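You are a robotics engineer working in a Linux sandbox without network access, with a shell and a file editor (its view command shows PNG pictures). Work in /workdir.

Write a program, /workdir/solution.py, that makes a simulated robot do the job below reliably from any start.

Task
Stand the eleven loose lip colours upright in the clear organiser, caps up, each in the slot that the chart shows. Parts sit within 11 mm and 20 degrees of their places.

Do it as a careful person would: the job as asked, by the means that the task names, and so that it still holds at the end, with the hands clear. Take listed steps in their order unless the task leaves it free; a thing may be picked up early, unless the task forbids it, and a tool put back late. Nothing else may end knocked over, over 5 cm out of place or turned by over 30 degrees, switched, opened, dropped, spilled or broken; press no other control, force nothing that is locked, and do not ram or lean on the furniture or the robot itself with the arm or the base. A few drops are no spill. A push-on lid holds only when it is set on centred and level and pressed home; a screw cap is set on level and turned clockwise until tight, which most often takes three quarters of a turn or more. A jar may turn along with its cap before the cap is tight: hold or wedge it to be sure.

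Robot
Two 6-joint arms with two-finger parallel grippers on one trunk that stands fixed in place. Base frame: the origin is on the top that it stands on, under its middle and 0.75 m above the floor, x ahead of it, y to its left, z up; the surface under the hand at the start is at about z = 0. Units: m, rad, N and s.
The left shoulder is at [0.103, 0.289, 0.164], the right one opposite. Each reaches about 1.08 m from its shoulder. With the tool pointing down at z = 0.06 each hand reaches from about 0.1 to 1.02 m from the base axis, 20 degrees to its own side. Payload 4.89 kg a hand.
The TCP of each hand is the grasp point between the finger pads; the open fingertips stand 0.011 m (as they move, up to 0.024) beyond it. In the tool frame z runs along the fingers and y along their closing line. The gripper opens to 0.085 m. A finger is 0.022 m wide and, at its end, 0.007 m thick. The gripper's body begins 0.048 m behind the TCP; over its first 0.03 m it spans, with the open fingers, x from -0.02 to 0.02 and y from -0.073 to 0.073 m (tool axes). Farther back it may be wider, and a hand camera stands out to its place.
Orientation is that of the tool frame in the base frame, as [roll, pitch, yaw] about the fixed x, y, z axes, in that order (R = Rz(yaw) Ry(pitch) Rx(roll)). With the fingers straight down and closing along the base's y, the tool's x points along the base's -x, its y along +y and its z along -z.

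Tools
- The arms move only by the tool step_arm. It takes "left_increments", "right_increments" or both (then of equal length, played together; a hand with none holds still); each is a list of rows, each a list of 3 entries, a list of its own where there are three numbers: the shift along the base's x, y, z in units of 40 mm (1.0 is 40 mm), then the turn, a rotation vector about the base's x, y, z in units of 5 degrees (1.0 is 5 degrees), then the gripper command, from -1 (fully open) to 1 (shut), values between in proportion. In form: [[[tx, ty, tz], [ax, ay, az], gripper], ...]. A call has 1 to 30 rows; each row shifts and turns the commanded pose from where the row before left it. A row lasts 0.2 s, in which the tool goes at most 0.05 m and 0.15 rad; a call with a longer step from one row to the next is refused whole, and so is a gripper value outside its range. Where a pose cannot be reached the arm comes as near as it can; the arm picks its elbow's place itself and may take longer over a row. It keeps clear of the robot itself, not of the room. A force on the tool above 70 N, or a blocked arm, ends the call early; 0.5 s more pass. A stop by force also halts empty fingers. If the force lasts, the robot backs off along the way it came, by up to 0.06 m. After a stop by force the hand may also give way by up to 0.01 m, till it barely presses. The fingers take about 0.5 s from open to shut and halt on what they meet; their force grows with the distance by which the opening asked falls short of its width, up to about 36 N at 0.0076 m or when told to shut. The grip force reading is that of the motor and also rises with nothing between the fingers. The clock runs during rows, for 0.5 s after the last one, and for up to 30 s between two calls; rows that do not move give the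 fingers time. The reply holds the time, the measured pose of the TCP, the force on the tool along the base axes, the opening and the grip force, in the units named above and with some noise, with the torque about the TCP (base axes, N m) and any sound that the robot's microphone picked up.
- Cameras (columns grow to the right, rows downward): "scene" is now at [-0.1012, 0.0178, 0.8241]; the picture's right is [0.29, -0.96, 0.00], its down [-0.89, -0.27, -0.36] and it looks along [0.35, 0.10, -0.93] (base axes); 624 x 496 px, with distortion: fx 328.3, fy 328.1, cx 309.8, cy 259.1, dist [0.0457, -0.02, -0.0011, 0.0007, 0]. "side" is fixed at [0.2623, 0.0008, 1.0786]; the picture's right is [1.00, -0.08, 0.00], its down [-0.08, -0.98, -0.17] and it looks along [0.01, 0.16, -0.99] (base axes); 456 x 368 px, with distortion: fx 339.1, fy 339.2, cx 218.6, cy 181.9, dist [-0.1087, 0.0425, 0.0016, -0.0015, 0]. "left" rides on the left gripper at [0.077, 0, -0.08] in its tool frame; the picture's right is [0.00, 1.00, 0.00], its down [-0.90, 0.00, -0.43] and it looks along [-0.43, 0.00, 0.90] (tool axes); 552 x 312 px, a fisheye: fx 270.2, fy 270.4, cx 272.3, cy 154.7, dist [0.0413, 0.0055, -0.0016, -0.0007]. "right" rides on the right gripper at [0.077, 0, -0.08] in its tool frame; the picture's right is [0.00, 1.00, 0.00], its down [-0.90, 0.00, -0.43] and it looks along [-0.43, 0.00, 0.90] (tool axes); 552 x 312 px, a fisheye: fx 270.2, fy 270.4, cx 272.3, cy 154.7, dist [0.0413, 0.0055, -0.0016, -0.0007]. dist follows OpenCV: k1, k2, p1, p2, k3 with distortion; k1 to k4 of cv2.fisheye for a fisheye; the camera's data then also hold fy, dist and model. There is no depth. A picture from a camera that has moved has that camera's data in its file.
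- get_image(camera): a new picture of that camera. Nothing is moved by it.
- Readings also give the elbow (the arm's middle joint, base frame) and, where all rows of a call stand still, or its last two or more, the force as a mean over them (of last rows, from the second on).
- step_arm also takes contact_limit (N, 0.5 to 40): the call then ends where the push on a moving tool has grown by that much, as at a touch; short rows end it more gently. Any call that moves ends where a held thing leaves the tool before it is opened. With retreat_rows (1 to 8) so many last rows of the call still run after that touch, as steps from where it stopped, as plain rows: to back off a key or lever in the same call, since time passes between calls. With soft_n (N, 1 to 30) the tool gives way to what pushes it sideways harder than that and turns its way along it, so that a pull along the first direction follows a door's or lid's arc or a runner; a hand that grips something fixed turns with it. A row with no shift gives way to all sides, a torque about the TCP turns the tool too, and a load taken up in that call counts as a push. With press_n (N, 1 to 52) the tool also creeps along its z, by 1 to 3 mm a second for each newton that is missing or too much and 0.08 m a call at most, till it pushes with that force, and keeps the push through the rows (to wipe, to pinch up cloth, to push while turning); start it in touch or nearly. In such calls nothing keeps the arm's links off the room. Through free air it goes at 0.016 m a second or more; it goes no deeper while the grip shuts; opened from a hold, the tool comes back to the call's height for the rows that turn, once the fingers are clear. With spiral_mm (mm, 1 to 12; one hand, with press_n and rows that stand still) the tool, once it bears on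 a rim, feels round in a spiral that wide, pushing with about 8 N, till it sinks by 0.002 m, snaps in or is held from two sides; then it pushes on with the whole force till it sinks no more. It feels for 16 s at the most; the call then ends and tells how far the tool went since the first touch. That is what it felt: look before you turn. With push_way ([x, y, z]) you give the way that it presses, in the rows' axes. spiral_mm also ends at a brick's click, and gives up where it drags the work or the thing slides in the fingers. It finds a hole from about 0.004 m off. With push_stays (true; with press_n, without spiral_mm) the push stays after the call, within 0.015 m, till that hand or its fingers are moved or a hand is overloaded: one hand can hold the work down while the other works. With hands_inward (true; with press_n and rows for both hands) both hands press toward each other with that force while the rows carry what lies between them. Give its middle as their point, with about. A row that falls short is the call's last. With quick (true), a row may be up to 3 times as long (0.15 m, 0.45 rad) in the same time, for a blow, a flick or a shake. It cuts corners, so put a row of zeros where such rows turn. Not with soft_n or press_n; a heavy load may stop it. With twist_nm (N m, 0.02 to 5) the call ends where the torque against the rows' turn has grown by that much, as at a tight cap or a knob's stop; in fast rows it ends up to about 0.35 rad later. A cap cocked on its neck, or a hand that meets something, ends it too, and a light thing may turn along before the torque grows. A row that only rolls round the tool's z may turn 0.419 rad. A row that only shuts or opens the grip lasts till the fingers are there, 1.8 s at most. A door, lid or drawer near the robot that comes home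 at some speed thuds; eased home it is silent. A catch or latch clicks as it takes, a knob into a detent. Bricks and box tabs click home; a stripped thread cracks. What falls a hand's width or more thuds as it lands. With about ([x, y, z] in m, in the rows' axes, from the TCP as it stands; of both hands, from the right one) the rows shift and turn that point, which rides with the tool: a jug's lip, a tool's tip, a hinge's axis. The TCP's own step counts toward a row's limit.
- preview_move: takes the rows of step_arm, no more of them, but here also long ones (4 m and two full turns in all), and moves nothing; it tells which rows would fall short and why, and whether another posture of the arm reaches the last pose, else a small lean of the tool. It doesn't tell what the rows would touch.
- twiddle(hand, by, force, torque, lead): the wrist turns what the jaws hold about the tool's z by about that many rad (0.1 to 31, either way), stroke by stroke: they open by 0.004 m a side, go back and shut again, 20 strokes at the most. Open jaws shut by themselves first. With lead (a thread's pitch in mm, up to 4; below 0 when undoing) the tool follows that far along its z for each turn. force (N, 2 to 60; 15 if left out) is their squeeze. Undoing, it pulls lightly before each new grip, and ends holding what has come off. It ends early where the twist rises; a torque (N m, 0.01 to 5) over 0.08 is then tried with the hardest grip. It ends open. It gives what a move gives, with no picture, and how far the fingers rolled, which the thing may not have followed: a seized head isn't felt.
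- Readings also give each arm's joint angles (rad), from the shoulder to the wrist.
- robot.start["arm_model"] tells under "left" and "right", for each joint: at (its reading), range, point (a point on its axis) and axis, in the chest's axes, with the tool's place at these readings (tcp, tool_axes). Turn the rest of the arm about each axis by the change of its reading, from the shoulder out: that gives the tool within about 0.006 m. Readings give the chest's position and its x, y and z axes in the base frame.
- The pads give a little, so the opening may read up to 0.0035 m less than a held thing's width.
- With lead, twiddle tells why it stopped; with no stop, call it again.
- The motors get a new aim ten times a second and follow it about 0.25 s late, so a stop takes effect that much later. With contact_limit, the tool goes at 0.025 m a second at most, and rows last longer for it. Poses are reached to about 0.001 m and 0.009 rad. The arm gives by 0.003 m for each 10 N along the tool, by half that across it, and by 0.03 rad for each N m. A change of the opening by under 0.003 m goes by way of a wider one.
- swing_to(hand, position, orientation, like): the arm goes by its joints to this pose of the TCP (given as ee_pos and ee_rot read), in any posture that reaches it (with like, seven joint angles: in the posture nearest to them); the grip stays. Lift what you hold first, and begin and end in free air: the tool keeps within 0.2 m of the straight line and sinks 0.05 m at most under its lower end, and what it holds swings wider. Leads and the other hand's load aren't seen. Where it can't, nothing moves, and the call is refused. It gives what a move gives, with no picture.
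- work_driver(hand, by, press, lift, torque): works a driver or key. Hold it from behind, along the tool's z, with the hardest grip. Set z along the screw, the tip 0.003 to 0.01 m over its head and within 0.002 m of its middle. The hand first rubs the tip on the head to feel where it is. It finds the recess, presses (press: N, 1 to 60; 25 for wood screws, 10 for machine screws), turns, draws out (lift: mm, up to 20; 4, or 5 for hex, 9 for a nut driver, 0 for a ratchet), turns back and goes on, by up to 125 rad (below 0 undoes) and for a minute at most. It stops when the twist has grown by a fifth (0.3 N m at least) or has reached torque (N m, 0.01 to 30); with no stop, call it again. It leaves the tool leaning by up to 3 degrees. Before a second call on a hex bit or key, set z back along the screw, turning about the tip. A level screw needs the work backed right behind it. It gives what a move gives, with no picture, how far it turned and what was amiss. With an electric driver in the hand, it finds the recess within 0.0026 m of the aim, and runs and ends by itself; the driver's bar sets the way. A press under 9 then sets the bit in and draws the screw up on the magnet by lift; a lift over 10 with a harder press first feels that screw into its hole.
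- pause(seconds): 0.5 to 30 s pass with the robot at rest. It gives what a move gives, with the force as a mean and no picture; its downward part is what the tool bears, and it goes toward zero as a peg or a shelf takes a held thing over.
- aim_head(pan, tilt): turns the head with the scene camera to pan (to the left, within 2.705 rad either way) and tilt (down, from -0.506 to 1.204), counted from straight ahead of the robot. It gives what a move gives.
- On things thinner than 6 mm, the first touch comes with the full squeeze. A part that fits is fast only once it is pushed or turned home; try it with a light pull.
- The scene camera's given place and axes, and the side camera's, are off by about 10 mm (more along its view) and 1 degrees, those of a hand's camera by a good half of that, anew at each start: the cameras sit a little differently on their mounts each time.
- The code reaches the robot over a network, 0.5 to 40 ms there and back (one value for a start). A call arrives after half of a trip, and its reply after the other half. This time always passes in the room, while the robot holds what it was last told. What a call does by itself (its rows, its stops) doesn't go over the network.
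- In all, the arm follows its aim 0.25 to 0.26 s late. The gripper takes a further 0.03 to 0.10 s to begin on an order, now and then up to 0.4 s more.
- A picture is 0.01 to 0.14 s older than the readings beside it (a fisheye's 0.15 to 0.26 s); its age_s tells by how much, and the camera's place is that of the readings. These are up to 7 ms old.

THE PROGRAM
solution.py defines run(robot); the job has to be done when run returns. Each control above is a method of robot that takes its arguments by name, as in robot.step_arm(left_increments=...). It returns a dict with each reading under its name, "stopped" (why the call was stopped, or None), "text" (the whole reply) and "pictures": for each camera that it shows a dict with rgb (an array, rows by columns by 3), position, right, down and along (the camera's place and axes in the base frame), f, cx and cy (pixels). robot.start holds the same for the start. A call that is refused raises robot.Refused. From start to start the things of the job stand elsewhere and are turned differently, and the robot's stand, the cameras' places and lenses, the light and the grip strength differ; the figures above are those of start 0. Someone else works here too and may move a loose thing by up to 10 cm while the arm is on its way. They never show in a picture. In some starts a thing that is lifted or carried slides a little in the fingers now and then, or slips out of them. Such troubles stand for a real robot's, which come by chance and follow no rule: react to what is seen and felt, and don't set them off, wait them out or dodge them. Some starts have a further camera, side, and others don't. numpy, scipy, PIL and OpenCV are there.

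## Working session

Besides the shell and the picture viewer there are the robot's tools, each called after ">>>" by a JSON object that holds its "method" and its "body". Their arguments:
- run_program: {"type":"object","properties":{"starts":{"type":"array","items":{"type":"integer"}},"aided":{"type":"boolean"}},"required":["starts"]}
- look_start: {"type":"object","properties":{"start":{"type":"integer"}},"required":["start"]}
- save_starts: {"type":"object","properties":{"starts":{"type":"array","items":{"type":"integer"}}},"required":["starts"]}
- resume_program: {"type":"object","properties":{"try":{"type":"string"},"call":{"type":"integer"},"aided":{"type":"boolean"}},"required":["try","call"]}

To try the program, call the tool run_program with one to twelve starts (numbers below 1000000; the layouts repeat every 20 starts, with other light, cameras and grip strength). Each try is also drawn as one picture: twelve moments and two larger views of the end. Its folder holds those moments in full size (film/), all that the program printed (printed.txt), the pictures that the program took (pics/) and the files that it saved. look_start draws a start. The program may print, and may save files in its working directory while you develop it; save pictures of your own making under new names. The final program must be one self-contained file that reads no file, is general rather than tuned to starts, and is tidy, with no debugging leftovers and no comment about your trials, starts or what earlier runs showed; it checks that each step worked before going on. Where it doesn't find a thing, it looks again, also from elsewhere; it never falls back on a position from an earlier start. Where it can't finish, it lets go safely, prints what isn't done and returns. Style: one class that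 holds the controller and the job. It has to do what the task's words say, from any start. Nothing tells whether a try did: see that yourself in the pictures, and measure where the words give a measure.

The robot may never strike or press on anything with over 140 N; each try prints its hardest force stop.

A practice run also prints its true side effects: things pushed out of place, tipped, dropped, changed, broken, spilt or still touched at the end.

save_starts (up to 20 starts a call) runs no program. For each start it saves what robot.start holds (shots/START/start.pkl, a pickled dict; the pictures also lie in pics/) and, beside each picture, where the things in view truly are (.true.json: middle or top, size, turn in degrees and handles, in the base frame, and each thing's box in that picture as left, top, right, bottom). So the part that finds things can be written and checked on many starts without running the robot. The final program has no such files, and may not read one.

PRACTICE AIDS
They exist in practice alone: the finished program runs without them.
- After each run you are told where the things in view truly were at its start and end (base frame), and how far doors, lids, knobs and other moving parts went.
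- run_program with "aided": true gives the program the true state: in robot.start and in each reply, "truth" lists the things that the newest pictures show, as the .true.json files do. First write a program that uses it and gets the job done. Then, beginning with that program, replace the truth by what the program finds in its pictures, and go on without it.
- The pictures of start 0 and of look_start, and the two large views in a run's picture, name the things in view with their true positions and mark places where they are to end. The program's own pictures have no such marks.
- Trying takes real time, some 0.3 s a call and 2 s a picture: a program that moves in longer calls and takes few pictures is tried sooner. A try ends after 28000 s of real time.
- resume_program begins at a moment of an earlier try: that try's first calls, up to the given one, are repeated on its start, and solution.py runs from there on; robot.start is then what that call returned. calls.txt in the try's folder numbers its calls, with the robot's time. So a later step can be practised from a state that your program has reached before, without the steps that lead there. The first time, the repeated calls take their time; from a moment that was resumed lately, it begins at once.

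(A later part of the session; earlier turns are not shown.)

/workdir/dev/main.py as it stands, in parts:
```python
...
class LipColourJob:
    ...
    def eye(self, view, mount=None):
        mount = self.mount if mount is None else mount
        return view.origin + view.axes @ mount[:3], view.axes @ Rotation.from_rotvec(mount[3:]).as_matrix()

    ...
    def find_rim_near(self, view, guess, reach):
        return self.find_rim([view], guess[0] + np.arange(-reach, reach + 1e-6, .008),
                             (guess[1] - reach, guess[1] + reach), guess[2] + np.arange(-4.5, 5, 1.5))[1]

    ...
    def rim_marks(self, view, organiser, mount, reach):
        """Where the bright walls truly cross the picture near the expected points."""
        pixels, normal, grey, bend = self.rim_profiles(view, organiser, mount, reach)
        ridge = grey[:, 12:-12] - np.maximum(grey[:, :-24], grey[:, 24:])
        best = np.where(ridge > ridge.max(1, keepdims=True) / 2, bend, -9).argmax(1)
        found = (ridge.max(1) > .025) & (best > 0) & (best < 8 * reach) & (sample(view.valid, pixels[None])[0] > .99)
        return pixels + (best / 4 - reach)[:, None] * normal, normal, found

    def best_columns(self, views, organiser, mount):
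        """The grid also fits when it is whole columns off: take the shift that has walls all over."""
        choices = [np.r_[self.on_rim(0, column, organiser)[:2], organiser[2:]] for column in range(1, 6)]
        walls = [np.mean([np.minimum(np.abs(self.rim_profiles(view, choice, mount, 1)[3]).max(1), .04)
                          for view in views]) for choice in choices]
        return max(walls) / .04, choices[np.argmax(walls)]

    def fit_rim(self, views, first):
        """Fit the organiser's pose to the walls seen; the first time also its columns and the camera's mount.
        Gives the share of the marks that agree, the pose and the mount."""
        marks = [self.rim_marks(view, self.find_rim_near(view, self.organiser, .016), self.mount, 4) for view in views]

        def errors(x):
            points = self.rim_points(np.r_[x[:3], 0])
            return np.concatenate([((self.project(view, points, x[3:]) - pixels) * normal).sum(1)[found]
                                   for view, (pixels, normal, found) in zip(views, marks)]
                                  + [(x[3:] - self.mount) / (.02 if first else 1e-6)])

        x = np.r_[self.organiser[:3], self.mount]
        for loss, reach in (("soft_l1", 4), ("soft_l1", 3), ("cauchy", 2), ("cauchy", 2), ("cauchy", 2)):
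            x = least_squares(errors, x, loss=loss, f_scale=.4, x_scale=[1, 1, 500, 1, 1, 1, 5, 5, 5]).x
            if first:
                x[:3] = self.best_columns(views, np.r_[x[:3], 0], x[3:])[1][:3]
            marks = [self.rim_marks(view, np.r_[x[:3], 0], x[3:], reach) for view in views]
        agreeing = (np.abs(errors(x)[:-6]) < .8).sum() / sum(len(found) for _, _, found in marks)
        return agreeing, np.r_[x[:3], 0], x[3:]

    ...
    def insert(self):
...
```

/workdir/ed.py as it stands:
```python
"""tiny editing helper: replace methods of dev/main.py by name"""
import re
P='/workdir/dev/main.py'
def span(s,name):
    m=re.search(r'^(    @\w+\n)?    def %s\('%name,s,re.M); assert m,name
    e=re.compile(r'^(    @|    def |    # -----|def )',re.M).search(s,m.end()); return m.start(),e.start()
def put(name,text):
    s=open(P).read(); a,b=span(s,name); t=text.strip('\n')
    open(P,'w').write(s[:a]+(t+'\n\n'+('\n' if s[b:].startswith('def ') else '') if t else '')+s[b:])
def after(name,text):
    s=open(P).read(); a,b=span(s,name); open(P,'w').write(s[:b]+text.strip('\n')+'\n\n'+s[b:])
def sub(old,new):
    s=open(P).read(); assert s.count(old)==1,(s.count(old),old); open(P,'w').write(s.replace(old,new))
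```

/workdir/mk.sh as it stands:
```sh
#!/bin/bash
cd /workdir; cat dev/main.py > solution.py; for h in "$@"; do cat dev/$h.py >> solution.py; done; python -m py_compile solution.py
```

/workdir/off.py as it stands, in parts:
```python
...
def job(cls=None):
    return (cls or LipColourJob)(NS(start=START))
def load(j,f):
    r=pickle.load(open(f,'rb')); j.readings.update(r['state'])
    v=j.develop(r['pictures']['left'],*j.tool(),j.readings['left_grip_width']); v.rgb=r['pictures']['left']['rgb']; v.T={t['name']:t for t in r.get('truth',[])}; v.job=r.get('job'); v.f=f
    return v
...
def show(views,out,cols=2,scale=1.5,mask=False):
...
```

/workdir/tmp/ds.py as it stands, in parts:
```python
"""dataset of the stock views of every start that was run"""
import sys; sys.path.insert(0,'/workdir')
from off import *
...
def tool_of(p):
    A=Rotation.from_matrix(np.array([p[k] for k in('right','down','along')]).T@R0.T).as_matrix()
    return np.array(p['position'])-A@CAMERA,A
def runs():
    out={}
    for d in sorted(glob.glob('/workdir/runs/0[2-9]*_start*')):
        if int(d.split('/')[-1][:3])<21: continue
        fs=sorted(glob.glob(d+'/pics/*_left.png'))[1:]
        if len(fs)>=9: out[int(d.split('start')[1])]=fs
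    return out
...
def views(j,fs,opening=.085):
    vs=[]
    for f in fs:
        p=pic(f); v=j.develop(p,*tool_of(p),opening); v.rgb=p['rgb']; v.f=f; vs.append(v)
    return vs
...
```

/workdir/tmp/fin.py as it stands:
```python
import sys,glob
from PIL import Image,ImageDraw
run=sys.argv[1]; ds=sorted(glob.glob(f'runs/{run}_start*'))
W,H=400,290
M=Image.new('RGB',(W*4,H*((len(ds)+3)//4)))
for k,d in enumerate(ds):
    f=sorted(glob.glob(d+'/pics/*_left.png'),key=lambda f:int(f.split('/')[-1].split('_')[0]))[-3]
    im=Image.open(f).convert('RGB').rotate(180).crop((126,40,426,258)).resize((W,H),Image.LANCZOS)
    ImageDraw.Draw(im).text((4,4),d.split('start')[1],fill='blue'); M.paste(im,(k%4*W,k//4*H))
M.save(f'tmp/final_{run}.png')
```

```bash
cd /workdir && cat > tmp/e9.py <<'EOF'
import sys; sys.path.insert(0,'/workdir')
from ed import *
sub('''    def fit_rim(self, views, first):
        """Fit the organiser's pose to the walls seen; the first time also its columns and the camera's mount.
        Gives the share of the marks that agree, the pose and the mount."""
        marks = [self.rim_marks(view, self.find_rim_near(view, self.organiser, .016), self.mount, 4) for view in views]
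''','''    def fit_rim(self, views, first, doubt=.016):
        """Fit the organiser's pose to the walls seen; the first time also its columns and the camera's mount.
        Gives the share of the marks that agree, the pose and the mount."""
        marks = [self.rim_marks(view, self.find_rim_near(view, self.organiser, doubt), self.mount, 4) for view in views]
''')
EOF
python tmp/e9.py
cat > tmp/j10.py <<'EOF'
from ds import *
cv2.setNumThreads(1)
np.set_printoptions(linewidth=200,precision=1,suppress=True)
R=runs(); C=pickle.load(open('tmp/cal3.pk','rb')); part=int(sys.argv[1])
C[125]=(np.array([0.3355,-0.1657,0.55,0]),np.r_[np.array([-3.2,-7,-32.7])/1e3,np.radians([-1.09,-.19,-.69])])
ns=sorted(C,key=lambda n:C[n][2] if len(C[n])>2 else 0)[:10]+[35,100,114,5,17,108,121,38]
for k,n in enumerate(ns*4):
    if k%2!=part: continue
    rng=np.random.default_rng(k); j=job(); vs=views(j,R[n][3:7]); o0,m0=C[n][:2]
    want=np.r_[rng.normal(size=3)*[.008,.008,.018],np.radians(rng.normal(size=3)*1.)]
    for v in vs:
        j.mount=m0; org,ax=j.eye(v); v.axes=ax@Rotation.from_rotvec(-want[3:]).as_matrix(); v.origin=org-v.axes@want[:3]
    j.mount=np.zeros(6); j.mount[2]=want[2]+.005
    j.organiser=j.find_rim_near(vs[0],o0,.04)*[1,1,1,0]; res=[]
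    for doubt in (.016,.032):
        ag,o,m=j.fit_rim(vs,True,doubt); cols=j.best_columns(vs,o,m)[0]; ok=ag>.6 and cols>.91
        res.append(('OK' if np.abs(o-o0)[:2].max()<.002 else 'WRONG') if ok else 'rej')
    print(k,n,*res,flush=True)
EOF
export OMP_NUM_THREADS=1 OPENBLAS_NUM_THREADS=1; python tmp/j10.py 0 > tmp/j7a.txt 2>&1 & python tmp/j10.py 1 > tmp/j7b.txt 2>&1; wait; cat tmp/j7a.txt tmp/j7b.txt | awk '{print $3,$4}' | sort | uniq -c;  cat tmp/j7a.txt tmp/j7b.txt | grep -v 'OK OK' | tr '\n' ';'
```

```text
     63 OK OK
      7 rej OK
      2 rej rej
6 4 rej OK;26 103 rej OK;1 35 rej OK;11 100 rej OK;13 5 rej OK;49 5 rej rej;55 35 rej OK;59 106 rej OK;63 19 rej rej;
```

```bash
cd /workdir && python - <<'EOF'
from ed import *
sub("def fit_rim(self, views, first, doubt=.016):","def fit_rim(self, views, first):")
sub("        marks = [self.rim_marks(view, self.find_rim_near(view, self.organiser, doubt), self.mount, 4) for view in views]\n",
"        doubt = .032 if first else .016\n        marks = [self.rim_marks(view, self.find_rim_near(view, self.organiser, doubt), self.mount, 4) for view in views]\n")
EOF
awk 'length>120' dev/main.py; cp dev/main.py dev/v10.py && ./mk.sh && cmp solution.py dev/v10.py
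```

```text
(no output)
```

>>> {"method": "run_program", "body": {"starts": [125,130,136,137,138,139,140,141,142,143,144,145]}}

```text
start 125: the program ran to its end; ended at 735 s after 486 calls; force stops 0; side effects: none; picture: runs/034_start125/film.png
truly, at the start (base frame, m): slim nude lip gloss middle [0.274, -0.166, 0.007], turned -107.0 degrees; coral lip gloss middle [0.266, -0.256, 0.007], turned -75.0 degrees; spare mauve lip gloss middle [0.251, 0.034, 0.008], turned -85.0 degrees; rose lip gloss middle [0.246, 0.109, 0.007], turned -112.0 degrees; grey lip gloss middle [0.233, -0.032, 0.008], turned -106.0 degrees; lilac lip gloss middle [0.258, -0.313, 0.008], turned -91.0 degrees; black lipstick middle [0.302, -0.057, 0.014], turned 52.0 degrees; blush pink lip gloss middle [0.28, -0.215, 0.009], turned -89.0 degrees; yellow lip gloss middle [0.216, 0.186, 0.011], turned -83.0 degrees; spare cherry lip gloss middle [0.26, -0.114, 0.008], turned -92.0 degrees; red and white lipstick middle [0.349, 0.171, 0.015], turned -46.0 degrees; brick-red lip gloss wand middle [0.428, -0.23, 0.095], turned -90.0 degrees; pink rosette lip gloss wand middle [0.427, -0.174, 0.102], turned -90.0 degrees; dark teal lip gloss wand middle [0.427, -0.147, 0.103], turned -90.0 degrees; dove-topped lip gloss wand middle [0.428, -0.204, 0.093], turned -90.0 degrees; plum lip gloss wand middle [0.427, -0.122, 0.103], turned -90.0 degrees
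truly, at the end (base frame, m): slim nude lip gloss middle [0.374, -0.101, 0.05], turned 76.0 degrees; coral lip gloss middle [0.374, -0.127, 0.042], turned 56.0 degrees; spare mauve lip gloss middle [0.374, -0.151, 0.045], turned 54.0 degrees; rose lip gloss middle [0.374, -0.177, 0.043], turned 87.0 degrees; grey lip gloss middle [0.375, -0.204, 0.03], turned 125.0 degrees; lilac lip gloss middle [0.375, -0.229, 0.044], turned 130.0 degrees; black lipstick middle [0.349, -0.099, 0.017], turned 47.0 degrees; blush pink lip gloss middle [0.35, -0.127, 0.033], turned 136.0 degrees; yellow lip gloss middle [0.348, -0.152, 0.032], turned 133.0 degrees; spare cherry lip gloss middle [0.349, -0.206, 0.04], turned 71.0 degrees; red and white lipstick middle [0.35, -0.23, 0.018], turned -81.0 degrees; slim nude lip gloss wand middle [0.374, -0.101, 0.079], turned 76.0 degrees; beige square lip gloss wand middle [0.427, -0.1, 0.103], turned -90.0 degrees; plum lip gloss wand middle [0.427, -0.122, 0.103], turned -90.0 degrees; square dusty pink lip gloss wand middle [0.401, -0.101, 0.079], turned -90.0 degrees; dark teal lip gloss wand middle [0.427, -0.147, 0.103], turned -90.0 degrees
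truly, parts that move: white and lime pen button slides from 0 (shut) to 5 (open) mm: -0 at the start, -0 to -0 on the way, -0 at the end
All eleven stand in their slots.

start 130: the program ran to its end; ended at 750 s after 488 calls; force stops 0; side effects: none; picture: runs/034_start130/film.png
truly, at the start (base frame, m): slim nude lip gloss middle [0.252, -0.116, 0.007], turned -93.0 degrees; coral lip gloss middle [0.241, -0.199, 0.007], turned -92.0 degrees; spare mauve lip gloss middle [0.23, 0.071, 0.008], turned -98.0 degrees; rose lip gloss middle [0.229, 0.171, 0.007], turned -96.0 degrees; grey lip gloss middle [0.23, 0.014, 0.008], turned -97.0 degrees; lilac lip gloss middle [0.253, -0.26, 0.008], turned -88.0 degrees; black lipstick middle [0.296, 0.004, 0.014], turned -28.0 degrees; blush pink lip gloss middle [0.239, -0.154, 0.009], turned -84.0 degrees; yellow lip gloss middle [0.224, 0.228, 0.011], turned -74.0 degrees; spare cherry lip gloss middle [0.283, -0.072, 0.008], turned -91.0 degrees; red and white lipstick middle [0.408, 0.26, 0.015], turned -170.0 degrees; grey-blue click pen button middle [0.598, 0.327, 0.168], slid to -0.0 (shut 0.0, open 0.005); plum lip gloss wand middle [0.427, -0.072, 0.103], turned -90.0 degrees; lip colour chart middle [0.558, 0.041, 0.17], turned -88.0 degrees; dark teal lip gloss wand middle [0.427, -0.097, 0.103], turned -90.0 degrees; beige square lip gloss wand middle [0.427, -0.05, 0.103], turned -90.0 degrees
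truly, at the end (base frame, m): slim nude lip gloss middle [0.375, -0.051, 0.05], turned 77.0 degrees; coral lip gloss middle [0.374, -0.075, 0.042], turned 56.0 degrees; spare mauve lip gloss middle [0.374, -0.102, 0.045], turned 56.0 degrees; rose lip gloss middle [0.375, -0.128, 0.043], turned 93.0 degrees; grey lip gloss middle [0.376, -0.155, 0.03], turned 125.0 degrees; lilac lip gloss middle [0.377, -0.181, 0.044], turned 130.0 degrees; black lipstick middle [0.347, -0.049, 0.017], turned -33.0 degrees; blush pink lip gloss middle [0.347, -0.076, 0.033], turned 135.0 degrees; yellow lip gloss middle [0.348, -0.102, 0.032], turned 134.0 degrees; spare cherry lip gloss middle [0.349, -0.155, 0.04], turned 71.0 degrees; red and white lipstick middle [0.349, -0.182, 0.018], turned 140.0 degrees; slim nude lip gloss wand middle [0.375, -0.051, 0.079], turned 77.0 degrees; beige square lip gloss wand middle [0.426, -0.051, 0.103], turned -90.0 degrees; plum lip gloss wand middle [0.426, -0.073, 0.103], turned -90.0 degrees; square dusty pink lip gloss wand middle [0.4, -0.051, 0.079], turned -90.0 degrees; dark teal lip gloss wand middle [0.427, -0.098, 0.103], turned -90.0 degrees
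truly, parts that move: grey-blue click pen button slides from 0 (shut) to 5 (open) mm: -0 at the start, -0 to -0 on the way, -0 at the end; white and lime pen button slides from 0 (shut) to 5 (open) mm: -0 at the start, -0 to -0 on the way, -0 at the end
Trouble: the mauve gloss left the fingers
All eleven stand in their slots.

start 136: the program ran to its end; ended at 732 s after 482 calls; force stops 0; side effects: none; picture: runs/034_start136/film.png
truly, at the start (base frame, m): slim nude lip gloss middle [0.258, -0.124, 0.007], turned -96.0 degrees; coral lip gloss middle [0.28, -0.221, 0.007], turned -95.0 degrees; spare mauve lip gloss middle [0.243, 0.082, 0.008], turned -77.0 degrees; rose lip gloss middle [0.245, 0.172, 0.007], turned -90.0 degrees; grey lip gloss middle [0.236, 0.021, 0.008], turned -84.0 degrees; lilac lip gloss middle [0.272, -0.26, 0.008], turned -86.0 degrees; black lipstick middle [0.285, -0.027, 0.014], turned 107.0 degrees; blush pink lip gloss middle [0.276, -0.18, 0.009], turned -99.0 degrees; yellow lip gloss middle [0.242, 0.21, 0.011], turned -91.0 degrees; spare cherry lip gloss middle [0.271, -0.067, 0.008], turned -95.0 degrees; red and white lipstick middle [0.363, 0.251, 0.015], turned 66.0 degrees; dark teal lip gloss wand middle [0.427, -0.097, 0.103], turned -90.0 degrees; plum lip gloss wand middle [0.427, -0.072, 0.103], turned -90.0 degrees; beige square lip gloss wand middle [0.427, -0.05, 0.103], turned -90.0 degrees; pink rosette lip gloss wand middle [0.427, -0.124, 0.102], turned -90.0 degrees; brick-red lip gloss wand middle [0.428, -0.18, 0.095], turned -90.0 degrees
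truly, at the end (base frame, m): slim nude lip gloss middle [0.374, -0.049, 0.05], turned 76.0 degrees; coral lip gloss middle [0.374, -0.077, 0.042], turned 54.0 degrees; spare mauve lip gloss middle [0.375, -0.103, 0.045], turned 57.0 degrees; rose lip gloss middle [0.376, -0.13, 0.043], turned 72.0 degrees; grey lip gloss middle [0.377, -0.155, 0.03], turned 125.0 degrees; lilac lip gloss middle [0.376, -0.181, 0.044], turned 131.0 degrees; black lipstick middle [0.35, -0.05, 0.017], turned 102.0 degrees; blush pink lip gloss middle [0.347, -0.077, 0.033], turned 131.0 degrees; yellow lip gloss middle [0.348, -0.103, 0.032], turned 134.0 degrees; spare cherry lip gloss middle [0.348, -0.155, 0.04], turned 71.0 degrees; red and white lipstick middle [0.35, -0.181, 0.018], turned 16.0 degrees; slim nude lip gloss wand middle [0.374, -0.049, 0.079], turned 76.0 degrees; beige square lip gloss wand middle [0.427, -0.05, 0.103], turned -90.0 degrees; plum lip gloss wand middle [0.427, -0.072, 0.103], turned -90.0 degrees; square dusty pink lip gloss wand middle [0.401, -0.051, 0.079], turned -90.0 degrees; dark teal lip gloss wand middle [0.427, -0.097, 0.103], turned -90.0 degrees
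truly, parts that move: grey-blue click pen button slides from 0 (shut) to 5 (open) mm: -0 at the start, -0 to -0 on the way, -0 at the end; white and lime pen button slides from 0 (shut) to 5 (open) mm: -0 at the start, -0 to -0 on the way, -0 at the end
All eleven stand in their slots.

start 137: the program ran to its end; ended at 746 s after 488 calls; force stops 0; side effects: none; picture: runs/034_start137/film.png
truly, at the start (base frame, m): slim nude lip gloss middle [0.187, -0.105, 0.007], turned -92.0 degrees; coral lip gloss middle [0.214, -0.203, 0.007], turned -88.0 degrees; spare mauve lip gloss middle [0.183, 0.079, 0.008], turned -103.0 degrees; rose lip gloss middle [0.195, 0.172, 0.007], turned -90.0 degrees; grey lip gloss middle [0.234, 0.028, 0.008], turned -89.0 degrees; lilac lip gloss middle [0.211, -0.261, 0.008], turned -85.0 degrees; black lipstick middle [0.249, -0.029, 0.014], turned 34.0 degrees; blush pink lip gloss middle [0.191, -0.163, 0.009], turned -82.0 degrees; yellow lip gloss middle [0.184, 0.21, 0.011], turned -85.0 degrees; spare cherry lip gloss middle [0.194, -0.069, 0.008], turned -93.0 degrees; red and white lipstick middle [0.222, 0.131, 0.015], turned -39.0 degrees; grey-blue click pen button middle [0.548, 0.327, 0.168], slid to -0.0 (shut 0.0, open 0.005); white and lime pen button middle [0.564, 0.313, 0.166], slid to -0.0 (shut 0.0, open 0.005); mint pen cap middle [0.516, 0.321, 0.13], turned -59.0 degrees; green-capped pen cap middle [0.502, 0.292, 0.123], turned -59.0 degrees; grey-capped pen cap middle [0.506, 0.276, 0.119], turned -59.0 degrees
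truly, at the end (base frame, m): slim nude lip gloss middle [0.324, -0.048, 0.05], turned 74.0 degrees; coral lip gloss middle [0.322, -0.075, 0.042], turned 56.0 degrees; spare mauve lip gloss middle [0.324, -0.101, 0.045], turned 55.0 degrees; rose lip gloss middle [0.324, -0.126, 0.043], turned 75.0 degrees; grey lip gloss middle [0.325, -0.154, 0.03], turned 125.0 degrees; lilac lip gloss middle [0.326, -0.178, 0.044], turned 131.0 degrees; black lipstick middle [0.298, -0.049, 0.017], turned 43.0 degrees; blush pink lip gloss middle [0.297, -0.075, 0.033], turned 135.0 degrees; yellow lip gloss middle [0.298, -0.1, 0.032], turned 134.0 degrees; spare cherry lip gloss middle [0.298, -0.156, 0.04], turned 72.0 degrees; red and white lipstick middle [0.298, -0.181, 0.018], turned -74.0 degrees; slim nude lip gloss wand middle [0.324, -0.048, 0.079], turned 74.0 degrees; beige square lip gloss wand middle [0.376, -0.05, 0.103], turned -90.0 degrees; plum lip gloss wand middle [0.376, -0.072, 0.103], turned -90.0 degrees; square dusty pink lip gloss wand middle [0.35, -0.05, 0.079], turned -90.0 degrees; dark teal lip gloss wand middle [0.376, -0.097, 0.103], turned -90.0 degrees
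truly, parts that move: grey-blue click pen button slides from 0 (shut) to 5 (open) mm: -0 at the start, -0 to -0 on the way, -0 at the end; white and lime pen button slides from 0 (shut) to 5 (open) mm: -0 at the start, -0 to -0 on the way, -0 at the end
Trouble: the yellow gloss left the fingers
All eleven stand in their slots.

start 138: the program ran to its end; ended at 738 s after 489 calls; force stops 0; side effects: none; picture: runs/034_start138/film.png
truly, at the start (base frame, m): slim nude lip gloss middle [0.24, -0.118, 0.007], turned -88.0 degrees; coral lip gloss middle [0.232, -0.21, 0.007], turned -89.0 degrees; spare mauve lip gloss middle [0.237, 0.084, 0.008], turned -99.0 degrees; rose lip gloss middle [0.226, 0.171, 0.007], turned -104.0 degrees; grey lip gloss middle [0.304, 0.038, 0.008], turned -77.0 degrees; lilac lip gloss middle [0.261, -0.247, 0.008], turned -88.0 degrees; black lipstick middle [0.295, -0.024, 0.014], turned -29.0 degrees; blush pink lip gloss middle [0.241, -0.159, 0.009], turned -99.0 degrees; yellow lip gloss middle [0.23, 0.22, 0.011], turned -89.0 degrees; spare cherry lip gloss middle [0.274, -0.074, 0.008], turned -92.0 degrees; red and white lipstick middle [0.406, 0.231, 0.015], turned -122.0 degrees; grey-blue click pen button middle [0.598, 0.326, 0.168], slid to -0.0 (shut 0.0, open 0.005); white and lime pen button middle [0.614, 0.313, 0.166], slid to -0.0 (shut 0.0, open 0.005); mint pen cap middle [0.566, 0.321, 0.13], turned -59.0 degrees; green-capped pen cap middle [0.552, 0.292, 0.123], turned -59.0 degrees; brick-red lip gloss wand middle [0.428, -0.18, 0.095], turned -90.0 degrees
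truly, at the end (base frame, m): slim nude lip gloss middle [0.374, -0.05, 0.05], turned 77.0 degrees; coral lip gloss middle [0.374, -0.076, 0.042], turned 57.0 degrees; spare mauve lip gloss middle [0.375, -0.102, 0.045], turned 55.0 degrees; rose lip gloss middle [0.374, -0.128, 0.043], turned 88.0 degrees; grey lip gloss middle [0.376, -0.154, 0.03], turned 126.0 degrees; lilac lip gloss middle [0.376, -0.18, 0.044], turned 131.0 degrees; black lipstick middle [0.348, -0.051, 0.017], turned -35.0 degrees; blush pink lip gloss middle [0.348, -0.077, 0.033], turned 129.0 degrees; yellow lip gloss middle [0.349, -0.103, 0.032], turned 136.0 degrees; spare cherry lip gloss middle [0.35, -0.155, 0.04], turned 71.0 degrees; red and white lipstick middle [0.351, -0.181, 0.018], turned -173.0 degrees; slim nude lip gloss wand middle [0.374, -0.05, 0.079], turned 77.0 degrees; beige square lip gloss wand middle [0.427, -0.051, 0.103], turned -90.0 degrees; plum lip gloss wand middle [0.427, -0.072, 0.103], turned -90.0 degrees; square dusty pink lip gloss wand middle [0.401, -0.051, 0.079], turned -90.0 degrees; dark teal lip gloss wand middle [0.427, -0.097, 0.103], turned -90.0 degrees
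truly, parts that move: grey-blue click pen button slides from 0 (shut) to 5 (open) mm: -0 at the start, -0 to -0 on the way, -0 at the end; white and lime pen button slides from 0 (shut) to 5 (open) mm: -0 at the start, -0 to -0 on the way, -0 at the end
All eleven stand in their slots.

start 139: the program ran to its end; ended at 740 s after 483 calls; force stops 0; side effects: none; picture: runs/034_start139/film.png
truly, at the start (base frame, m): slim nude lip gloss middle [0.25, -0.162, 0.007], turned -96.0 degrees; coral lip gloss middle [0.276, -0.269, 0.007], turned -93.0 degrees; spare mauve lip gloss middle [0.254, 0.026, 0.008], turned -91.0 degrees; rose lip gloss middle [0.226, 0.107, 0.007], turned -78.0 degrees; grey lip gloss middle [0.271, -0.024, 0.008], turned -90.0 degrees; lilac lip gloss middle [0.269, -0.308, 0.008], turned -81.0 degrees; black lipstick middle [0.242, -0.06, 0.014], turned -70.0 degrees; blush pink lip gloss middle [0.228, -0.212, 0.009], turned -87.0 degrees; yellow lip gloss middle [0.237, 0.161, 0.011], turned -100.0 degrees; spare cherry lip gloss middle [0.265, -0.118, 0.008], turned -87.0 degrees; red and white lipstick middle [0.317, 0.186, 0.015], turned 30.0 degrees; lilac highlighter pen cap middle [0.57, 0.215, 0.123], turned -58.0 degrees; grey-blue click pen button middle [0.598, 0.276, 0.168], slid to -0.0 (shut 0.0, open 0.005); grey-capped pen cap middle [0.557, 0.226, 0.119], turned -59.0 degrees; gold pen cap middle [0.618, 0.246, 0.148], turned -59.0 degrees; black gel pen cap middle [0.615, 0.23, 0.138], turned -59.0 degrees
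truly, at the end (base frame, m): slim nude lip gloss middle [0.375, -0.1, 0.05], turned 77.0 degrees; coral lip gloss middle [0.374, -0.126, 0.042], turned 56.0 degrees; spare mauve lip gloss middle [0.374, -0.152, 0.045], turned 56.0 degrees; rose lip gloss middle [0.375, -0.179, 0.043], turned 90.0 degrees; grey lip gloss middle [0.375, -0.204, 0.03], turned 124.0 degrees; lilac lip gloss middle [0.377, -0.23, 0.044], turned 131.0 degrees; black lipstick middle [0.348, -0.1, 0.017], turned -60.0 degrees; blush pink lip gloss middle [0.347, -0.125, 0.033], turned 135.0 degrees; yellow lip gloss middle [0.35, -0.153, 0.032], turned 135.0 degrees; spare cherry lip gloss middle [0.35, -0.204, 0.04], turned 69.0 degrees; red and white lipstick middle [0.349, -0.231, 0.018], turned -19.0 degrees; slim nude lip gloss wand middle [0.375, -0.1, 0.079], turned 77.0 degrees; beige square lip gloss wand middle [0.427, -0.1, 0.103], turned -90.0 degrees; plum lip gloss wand middle [0.427, -0.122, 0.103], turned -90.0 degrees; square dusty pink lip gloss wand middle [0.401, -0.101, 0.079], turned -90.0 degrees; dark teal lip gloss wand middle [0.427, -0.147, 0.103], turned -90.0 degrees
truly, parts that move: grey-blue click pen button slides from 0 (shut) to 5 (open) mm: -0 at the start, -0 to -0 on the way, -0 at the end
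Trouble: the coral gloss left the fingers
All eleven stand in their slots.

start 140: the program ran to its end; ended at 763 s after 490 calls; force stops 0; side effects: none; picture: runs/034_start140/film.png
truly, at the start (base frame, m): slim nude lip gloss middle [0.263, -0.059, 0.007], turned -83.0 degrees; coral lip gloss middle [0.273, -0.154, 0.007], turned -78.0 degrees; spare mauve lip gloss middle [0.226, 0.137, 0.008], turned -103.0 degrees; rose lip gloss middle [0.243, 0.231, 0.007], turned -79.0 degrees; grey lip gloss middle [0.273, 0.089, 0.008], turned -81.0 degrees; lilac lip gloss middle [0.226, -0.218, 0.008], turned -109.0 degrees; black lipstick middle [0.215, 0.032, 0.014], turned 130.0 degrees; blush pink lip gloss middle [0.244, -0.101, 0.009], turned -89.0 degrees; yellow lip gloss middle [0.23, 0.285, 0.011], turned -98.0 degrees; spare cherry lip gloss middle [0.258, -0.014, 0.008], turned -83.0 degrees; red and white lipstick middle [0.336, 0.19, 0.015], turned -33.0 degrees; plum lip gloss wand middle [0.427, -0.022, 0.103], turned -90.0 degrees; dark teal lip gloss wand middle [0.427, -0.047, 0.103], turned -90.0 degrees; beige square lip gloss wand middle [0.427, 0.0, 0.103], turned -90.0 degrees; pink rosette lip gloss wand middle [0.427, -0.074, 0.102], turned -90.0 degrees; grey-blue click pen button middle [0.598, 0.376, 0.168], slid to -0.0 (shut 0.0, open 0.005)
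truly, at the end (base frame, m): slim nude lip gloss middle [0.374, 0.001, 0.05], turned 73.0 degrees; coral lip gloss middle [0.375, -0.026, 0.042], turned 54.0 degrees; spare mauve lip gloss middle [0.376, -0.052, 0.045], turned 54.0 degrees; rose lip gloss middle [0.375, -0.077, 0.043], turned 113.0 degrees; grey lip gloss middle [0.375, -0.103, 0.03], turned 127.0 degrees; lilac lip gloss middle [0.376, -0.13, 0.044], turned 130.0 degrees; black lipstick middle [0.349, 0.0, 0.017], turned 125.0 degrees; blush pink lip gloss middle [0.348, -0.026, 0.033], turned 135.0 degrees; yellow lip gloss middle [0.35, -0.053, 0.032], turned 135.0 degrees; spare cherry lip gloss middle [0.349, -0.105, 0.04], turned 70.0 degrees; red and white lipstick middle [0.349, -0.131, 0.018], turned -83.0 degrees; slim nude lip gloss wand middle [0.374, 0.001, 0.079], turned 73.0 degrees; beige square lip gloss wand middle [0.427, 0.0, 0.103], turned -90.0 degrees; plum lip gloss wand middle [0.427, -0.022, 0.103], turned -90.0 degrees; square dusty pink lip gloss wand middle [0.401, -0.001, 0.079], turned -90.0 degrees; dark teal lip gloss wand middle [0.427, -0.047, 0.103], turned -90.0 degrees
truly, parts that move: grey-blue click pen button slides from 0 (shut) to 5 (open) mm: -0 at the start, -0 to -0 on the way, -0 at the end; white and lime pen button slides from 0 (shut) to 5 (open) mm: -0 at the start, -0 to -0 on the way, -0 at the end
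All eleven stand in their slots.

start 141: the program ran to its end; ended at 844 s after 574 calls; force stops 0; side effects: none; picture: runs/034_start141/film.png
truly, at the start (base frame, m): slim nude lip gloss middle [0.222, -0.071, 0.007], turned -90.0 degrees; coral lip gloss middle [0.205, -0.154, 0.007], turned -89.0 degrees; spare mauve lip gloss middle [0.219, 0.124, 0.008], turned -85.0 degrees; rose lip gloss middle [0.186, 0.223, 0.007], turned -106.0 degrees; grey lip gloss middle [0.265, 0.084, 0.008], turned -92.0 degrees; lilac lip gloss middle [0.225, -0.202, 0.008], turned -95.0 degrees; black lipstick middle [0.169, 0.028, 0.014], turned 179.0 degrees; blush pink lip gloss middle [0.232, -0.114, 0.009], turned -92.0 degrees; yellow lip gloss middle [0.173, 0.282, 0.011], turned -82.0 degrees; spare cherry lip gloss middle [0.192, -0.027, 0.008], turned -94.0 degrees; red and white lipstick middle [0.296, 0.16, 0.015], turned -29.0 degrees; plum lip gloss wand middle [0.377, -0.022, 0.103], turned -90.0 degrees; dark teal lip gloss wand middle [0.377, -0.047, 0.103], turned -90.0 degrees; beige square lip gloss wand middle [0.377, 0.0, 0.103], turned -90.0 degrees; pink rosette lip gloss wand middle [0.377, -0.074, 0.102], turned -90.0 degrees; grey-blue click pen button middle [0.548, 0.376, 0.168], slid to -0.0 (shut 0.0, open 0.005)
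truly, at the end (base frame, m): slim nude lip gloss middle [0.324, 0.0, 0.05], turned 77.0 degrees; coral lip gloss middle [0.325, -0.025, 0.042], turned 54.0 degrees; spare mauve lip gloss middle [0.326, -0.052, 0.045], turned 55.0 degrees; rose lip gloss middle [0.325, -0.078, 0.043], turned -178.0 degrees; grey lip gloss middle [0.325, -0.104, 0.03], turned 125.0 degrees; lilac lip gloss middle [0.326, -0.129, 0.044], turned 130.0 degrees; black lipstick middle [0.299, 0.001, 0.017], turned -171.0 degrees; blush pink lip gloss middle [0.297, -0.025, 0.033], turned 134.0 degrees; yellow lip gloss middle [0.298, -0.052, 0.032], turned 134.0 degrees; spare cherry lip gloss middle [0.299, -0.106, 0.04], turned 71.0 degrees; red and white lipstick middle [0.299, -0.129, 0.018], turned -74.0 degrees; slim nude lip gloss wand middle [0.324, 0.0, 0.079], turned 77.0 degrees; beige square lip gloss wand middle [0.377, 0.0, 0.103], turned -90.0 degrees; plum lip gloss wand middle [0.377, -0.022, 0.103], turned -90.0 degrees; square dusty pink lip gloss wand middle [0.351, -0.001, 0.079], turned -90.0 degrees; dark teal lip gloss wand middle [0.377, -0.047, 0.103], turned -90.0 degrees
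truly, parts that move: grey-blue click pen button slides from 0 (shut) to 5 (open) mm: -0 at the start, -0 to -0 on the way, -0 at the end; white and lime pen button slides from 0 (shut) to 5 (open) mm: -0 at the start, -0 to -0 on the way, -0 at the end; lamp head turns from -15 (shut) to 50 (open) degrees: -0.1 at the start, -0.1 to -0.1 on the way, -0.1 at the end
Trouble: the rose gloss left the fingers
Trouble: the rose gloss left the fingers
Trouble: the coral gloss left the fingers
Trouble: the cherry gloss left the fingers
Trouble: the nude gloss left the fingers
All eleven stand in their slots.

start 142: the program ran to its end; ended at 775 s after 511 calls; force stops 0; side effects: none; picture: runs/034_start142/film.png
truly, at the start (base frame, m): slim nude lip gloss middle [0.262, -0.115, 0.007], turned -87.0 degrees; coral lip gloss middle [0.255, -0.215, 0.007], turned -90.0 degrees; spare mauve lip gloss middle [0.24, 0.082, 0.008], turned -96.0 degrees; rose lip gloss middle [0.228, 0.172, 0.007], turned -92.0 degrees; grey lip gloss middle [0.284, 0.026, 0.008], turned -102.0 degrees; lilac lip gloss middle [0.251, -0.26, 0.008], turned -97.0 degrees; black lipstick middle [0.241, -0.024, 0.014], turned 109.0 degrees; blush pink lip gloss middle [0.272, -0.157, 0.009], turned -97.0 degrees; yellow lip gloss middle [0.222, 0.224, 0.011], turned -92.0 degrees; spare cherry lip gloss middle [0.261, -0.079, 0.008], turned -96.0 degrees; red and white lipstick middle [0.318, 0.208, 0.015], turned 109.0 degrees; grey-blue click pen button middle [0.598, 0.327, 0.168], slid to -0.0 (shut 0.0, open 0.005); pink rosette lip gloss wand middle [0.427, -0.124, 0.102], turned -90.0 degrees; brick-red lip gloss wand middle [0.428, -0.18, 0.095],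 turned -90.0 degrees; dark teal lip gloss wand middle [0.427, -0.097, 0.103], turned -90.0 degrees; white and lime pen button middle [0.614, 0.313, 0.166], slid to -0.0 (shut 0.0, open 0.005)
truly, at the end (base frame, m): slim nude lip gloss middle [0.374, -0.048, 0.05], turned 74.0 degrees; coral lip gloss middle [0.374, -0.075, 0.042], turned 53.0 degrees; spare mauve lip gloss middle [0.374, -0.102, 0.045], turned 57.0 degrees; rose lip gloss middle [0.375, -0.127, 0.043], turned 88.0 degrees; grey lip gloss middle [0.376, -0.154, 0.03], turned 124.0 degrees; lilac lip gloss middle [0.376, -0.178, 0.044], turned 130.0 degrees; black lipstick middle [0.347, -0.05, 0.017], turned 119.0 degrees; blush pink lip gloss middle [0.346, -0.074, 0.033], turned 135.0 degrees; yellow lip gloss middle [0.349, -0.102, 0.032], turned 137.0 degrees; spare cherry lip gloss middle [0.348, -0.153, 0.04], turned 72.0 degrees; red and white lipstick middle [0.35, -0.181, 0.018], turned 59.0 degrees; slim nude lip gloss wand middle [0.374, -0.048, 0.079], turned 74.0 degrees; beige square lip gloss wand middle [0.426, -0.051, 0.103], turned -90.0 degrees; plum lip gloss wand middle [0.427, -0.073, 0.103], turned -90.0 degrees; square dusty pink lip gloss wand middle [0.4, -0.051, 0.079], turned -90.0 degrees; dark teal lip gloss wand middle [0.427, -0.098, 0.103], turned -90.0 degrees
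truly, parts that move: grey-blue click pen button slides from 0 (shut) to 5 (open) mm: -0 at the start, -0 to -0 on the way, -0 at the end; white and lime pen button slides from 0 (shut) to 5 (open) mm: -0 at the start, -0 to -0 on the way, -0 at the end
Trouble: the cherry gloss left the fingers
All eleven stand in their slots.

start 143: the program ran to its end; ended at 776 s after 508 calls; force stops 0; side effects: none; picture: runs/034_start143/film.png
truly, at the start (base frame, m): slim nude lip gloss middle [0.195, -0.116, 0.007], turned -90.0 degrees; coral lip gloss middle [0.214, -0.21, 0.007], turned -92.0 degrees; spare mauve lip gloss middle [0.195, 0.076, 0.008], turned -90.0 degrees; rose lip gloss middle [0.185, 0.172, 0.007], turned -91.0 degrees; grey lip gloss middle [0.228, 0.038, 0.008], turned -93.0 degrees; lilac lip gloss middle [0.186, -0.245, 0.008], turned -88.0 degrees; black lipstick middle [0.127, -0.024, 0.014], turned -34.0 degrees; blush pink lip gloss middle [0.173, -0.162, 0.009], turned -94.0 degrees; yellow lip gloss middle [0.188, 0.238, 0.011], turned -94.0 degrees; spare cherry lip gloss middle [0.228, -0.076, 0.008], turned -108.0 degrees; red and white lipstick middle [0.27, 0.16, 0.015], turned 95.0 degrees; pink rosette lip gloss wand middle [0.377, -0.124, 0.102], turned -90.0 degrees; dark teal lip gloss wand middle [0.377, -0.097, 0.103], turned -90.0 degrees; brick-red lip gloss wand middle [0.378, -0.18, 0.095], turned -90.0 degrees; plum lip gloss wand middle [0.377, -0.072, 0.103], turned -90.0 degrees; dove-topped lip gloss wand middle [0.378, -0.154, 0.093], turned -90.0 degrees
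truly, at the end (base frame, m): slim nude lip gloss middle [0.324, -0.05, 0.05], turned 77.0 degrees; coral lip gloss middle [0.323, -0.075, 0.042], turned 53.0 degrees; spare mauve lip gloss middle [0.325, -0.101, 0.045], turned 55.0 degrees; rose lip gloss middle [0.324, -0.129, 0.043], turned 99.0 degrees; grey lip gloss middle [0.326, -0.153, 0.03], turned 124.0 degrees; lilac lip gloss middle [0.326, -0.18, 0.044], turned 130.0 degrees; black lipstick middle [0.299, -0.05, 0.017], turned -9.0 degrees; blush pink lip gloss middle [0.297, -0.076, 0.033], turned 135.0 degrees; yellow lip gloss middle [0.298, -0.102, 0.032], turned 135.0 degrees; spare cherry lip gloss middle [0.299, -0.156, 0.04], turned 72.0 degrees; red and white lipstick middle [0.3, -0.18, 0.018], turned 60.0 degrees; slim nude lip gloss wand middle [0.324, -0.05, 0.079], turned 77.0 degrees; beige square lip gloss wand middle [0.376, -0.051, 0.103], turned -90.0 degrees; plum lip gloss wand middle [0.377, -0.073, 0.103], turned -90.0 degrees; square dusty pink lip gloss wand middle [0.35, -0.051, 0.079], turned -90.0 degrees; dark teal lip gloss wand middle [0.377, -0.098, 0.103], turned -90.0 degrees
truly, parts that move: grey-blue click pen button slides from 0 (shut) to 5 (open) mm: -0 at the start, -0 to -0 on the way, -0 at the end; white and lime pen button slides from 0 (shut) to 5 (open) mm: -0 at the start, -0 to -0 on the way, -0 at the end
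Trouble: the lilac gloss left the fingers
All eleven stand in their slots.

start 144: the program ran to its end; ended at 754 s after 490 calls; force stops 0; side effects: none; picture: runs/034_start144/film.png
truly, at the start (base frame, m): slim nude lip gloss middle [0.266, -0.113, 0.007], turned -88.0 degrees; coral lip gloss middle [0.228, -0.204, 0.007], turned -85.0 degrees; spare mauve lip gloss middle [0.234, 0.082, 0.008], turned -108.0 degrees; rose lip gloss middle [0.232, 0.151, 0.007], turned -121.0 degrees; grey lip gloss middle [0.277, 0.031, 0.008], turned -95.0 degrees; lilac lip gloss middle [0.269, -0.256, 0.008], turned -100.0 degrees; black lipstick middle [0.266, -0.014, 0.014], turned -157.0 degrees; blush pink lip gloss middle [0.251, -0.16, 0.009], turned -86.0 degrees; yellow lip gloss middle [0.24, 0.239, 0.011], turned -87.0 degrees; spare cherry lip gloss middle [0.248, -0.064, 0.008], turned -90.0 degrees; red and white lipstick middle [0.35, 0.132, 0.015], turned 19.0 degrees; grey-blue click pen button middle [0.598, 0.327, 0.168], slid to -0.0 (shut 0.0, open 0.005); green-capped pen cap middle [0.552, 0.292, 0.123], turned -59.0 degrees; mint pen cap middle [0.566, 0.321, 0.13], turned -59.0 degrees; white and lime pen button middle [0.614, 0.313, 0.166], slid to -0.0 (shut 0.0, open 0.005); grey-capped pen cap middle [0.556, 0.276, 0.119], turned -59.0 degrees
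truly, at the end (base frame, m): slim nude lip gloss middle [0.374, -0.049, 0.05], turned 73.0 degrees; coral lip gloss middle [0.375, -0.076, 0.042], turned 57.0 degrees; spare mauve lip gloss middle [0.374, -0.102, 0.045], turned 53.0 degrees; rose lip gloss middle [0.375, -0.129, 0.043], turned 116.0 degrees; grey lip gloss middle [0.376, -0.154, 0.03], turned 125.0 degrees; lilac lip gloss middle [0.376, -0.179, 0.044], turned 130.0 degrees; black lipstick middle [0.348, -0.049, 0.017], turned -162.0 degrees; blush pink lip gloss middle [0.347, -0.076, 0.033], turned 140.0 degrees; yellow lip gloss middle [0.349, -0.104, 0.032], turned 136.0 degrees; spare cherry lip gloss middle [0.35, -0.154, 0.04], turned 73.0 degrees; red and white lipstick middle [0.351, -0.182, 0.018], turned -1.0 degrees; slim nude lip gloss wand middle [0.374, -0.049, 0.079], turned 73.0 degrees; beige square lip gloss wand middle [0.427, -0.051, 0.103], turned -90.0 degrees; plum lip gloss wand middle [0.427, -0.072, 0.103], turned -90.0 degrees; square dusty pink lip gloss wand middle [0.401, -0.051, 0.079], turned -90.0 degrees; dark teal lip gloss wand middle [0.427, -0.097, 0.103], turned -90.0 degrees
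truly, parts that move: grey-blue click pen button slides from 0 (shut) to 5 (open) mm: -0 at the start, -0 to -0 on the way, -0 at the end; white and lime pen button slides from 0 (shut) to 5 (open) mm: -0 at the start, -0 to -0 on the way, -0 at the end
Trouble: the pale pink gloss is not where it was
All eleven stand in their slots.

start 145: the program ran to its end; ended at 747 s after 484 calls; force stops 0; side effects: none; picture: runs/034_start145/film.png
truly, at the start (base frame, m): slim nude lip gloss middle [0.274, -0.166, 0.007], turned -107.0 degrees; coral lip gloss middle [0.266, -0.256, 0.007], turned -75.0 degrees; spare mauve lip gloss middle [0.251, 0.034, 0.008], turned -85.0 degrees; rose lip gloss middle [0.246, 0.109, 0.007], turned -112.0 degrees; grey lip gloss middle [0.233, -0.032, 0.008], turned -106.0 degrees; lilac lip gloss middle [0.258, -0.313, 0.008], turned -91.0 degrees; black lipstick middle [0.302, -0.057, 0.014], turned 52.0 degrees; blush pink lip gloss middle [0.28, -0.215, 0.009], turned -89.0 degrees; yellow lip gloss middle [0.216, 0.186, 0.011], turned -83.0 degrees; spare cherry lip gloss middle [0.26, -0.114, 0.008], turned -92.0 degrees; red and white lipstick middle [0.349, 0.171, 0.015], turned -46.0 degrees; grey-blue click pen button middle [0.598, 0.276, 0.168], slid to -0.0 (shut 0.0, open 0.005); white and lime pen button middle [0.614, 0.263, 0.166], slid to -0.0 (shut 0.0, open 0.005); gold pen cap middle [0.618, 0.246, 0.148], turned -59.0 degrees; black gel pen cap middle [0.615, 0.23, 0.138], turned -59.0 degrees; mint pen cap middle [0.566, 0.271, 0.13], turned -59.0 degrees
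truly, at the end (base frame, m): slim nude lip gloss middle [0.374, -0.099, 0.05], turned 72.0 degrees; coral lip gloss middle [0.375, -0.125, 0.042], turned 53.0 degrees; spare mauve lip gloss middle [0.375, -0.152, 0.045], turned 54.0 degrees; rose lip gloss middle [0.373, -0.179, 0.043], turned 52.0 degrees; grey lip gloss middle [0.376, -0.205, 0.03], turned 126.0 degrees; lilac lip gloss middle [0.376, -0.229, 0.044], turned 130.0 degrees; black lipstick middle [0.347, -0.101, 0.017], turned 47.0 degrees; blush pink lip gloss middle [0.348, -0.126, 0.033], turned 135.0 degrees; yellow lip gloss middle [0.348, -0.152, 0.032], turned 134.0 degrees; spare cherry lip gloss middle [0.35, -0.206, 0.04], turned 76.0 degrees; red and white lipstick middle [0.35, -0.23, 0.018], turned -81.0 degrees; slim nude lip gloss wand middle [0.374, -0.099, 0.079], turned 72.0 degrees; beige square lip gloss wand middle [0.426, -0.1, 0.103], turned -90.0 degrees; plum lip gloss wand middle [0.426, -0.122, 0.103], turned -90.0 degrees; square dusty pink lip gloss wand middle [0.4, -0.101, 0.079], turned -90.0 degrees; dark teal lip gloss wand middle [0.426, -0.147, 0.103], turned -90.0 degrees
truly, parts that move: grey-blue click pen button slides from 0 (shut) to 5 (open) mm: -0 at the start, -0 to -0 on the way, -0 at the end; white and lime pen button slides from 0 (shut) to 5 (open) mm: -0 at the start, -0 to -0 on the way, -0 at the end
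All eleven stand in their slots.
```

```bash
cd /workdir && cmp solution.py dev/v10.py && cmp solution.py runs/034_start145/solution.py && echo "solution.py = v10 = the program that ran" && cp solution.py dev/final_v10.py; python tmp/fin.py 034; cat runs/034_start*/printed.txt | sort | uniq -c
```

```text
solution.py = v10 = the program that ran
     12 All eleven stand in their slots.
      2 Trouble: the cherry gloss left the fingers
      2 Trouble: the coral gloss left the fingers
      1 Trouble: the lilac gloss left the fingers
      1 Trouble: the mauve gloss left the fingers
      1 Trouble: the nude gloss left the fingers
      1 Trouble: the pale pink gloss is not where it was
      2 Trouble: the rose gloss left the fingers
      1 Trouble: the yellow gloss left the fingers
```

View /workdir/tmp/final_034.png

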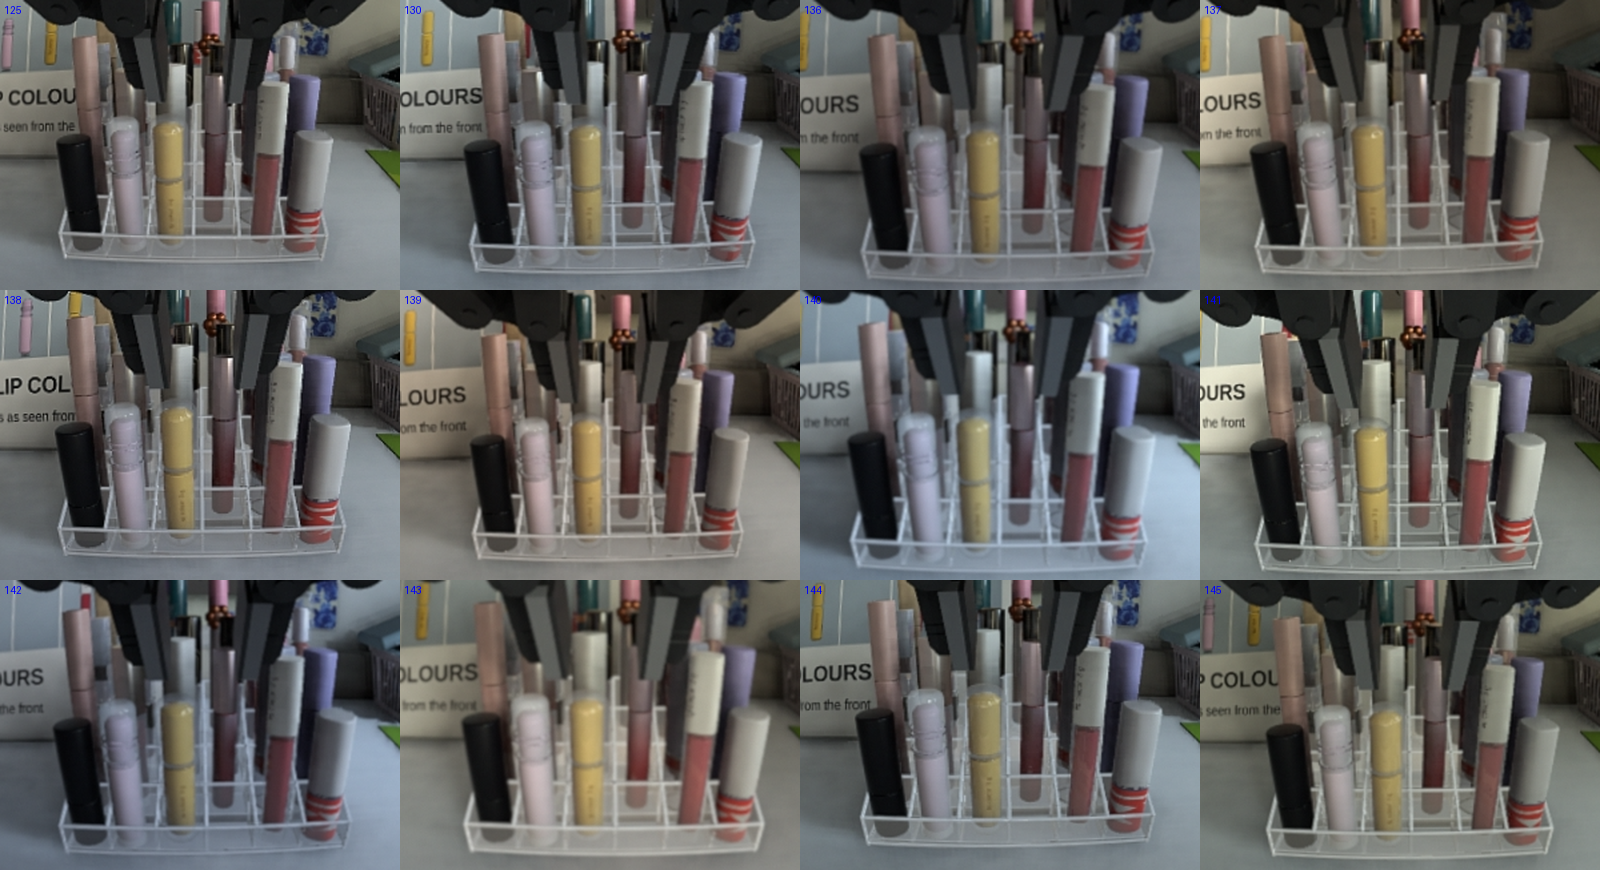

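```bash
cd /workdir && cat > tmp/j11.py <<'EOF'
from ds import *
out=[]
for d in ('028_start113','032_start133','034_start144'):
    fs=sorted(glob.glob(f'runs/{d}/pics/*_left.png'))[1:]; P=[]
    for f in fs:
        pl,A=tool_of(json.load(open(f[:-3]+'json'))); y,pi,_=Rotation.from_matrix(A*[-1,1,-1]).as_euler('ZYX',degrees=True); P.append((pl,y,-pi))
    k=next(k for k in range(12,len(fs)) if abs(P[k][2]+15)<1 and abs(P[k][1])<1 and P[k][0][2]>.15)
    print(d,[(i,np.round(P[i][0],3).tolist(),round(P[i][1]),round(P[i][2])) for i in range(k-1,k+2)])
    vs=views(job(),[fs[2],fs[k-1],fs[k]])
    for v in vs: v.label=d[4:]+' '+v.f[-12:-9]
    out+=vs
show(out,'tmp/j11.png',3,.95)
EOF
python tmp/j11.py
```

```text
028_start113 [(17, [0.265, 0.135, 0.098], 29, -20), (18, [0.26, 0.114, 0.173], 0, -15), (19, [0.268, -0.215, 0.097], -7, -20)]
032_start133 [(18, [0.264, 0.13, 0.098], 26, -20), (19, [0.255, 0.109, 0.171], 0, -15), (20, [0.282, 0.114, 0.172], 0, -15)]
034_start144 [(18, [0.191, 0.162, 0.109], 19, 20), (19, [0.246, 0.17, 0.171], 0, -15), (20, [0.283, 0.164, 0.171], 0, -15)]
```

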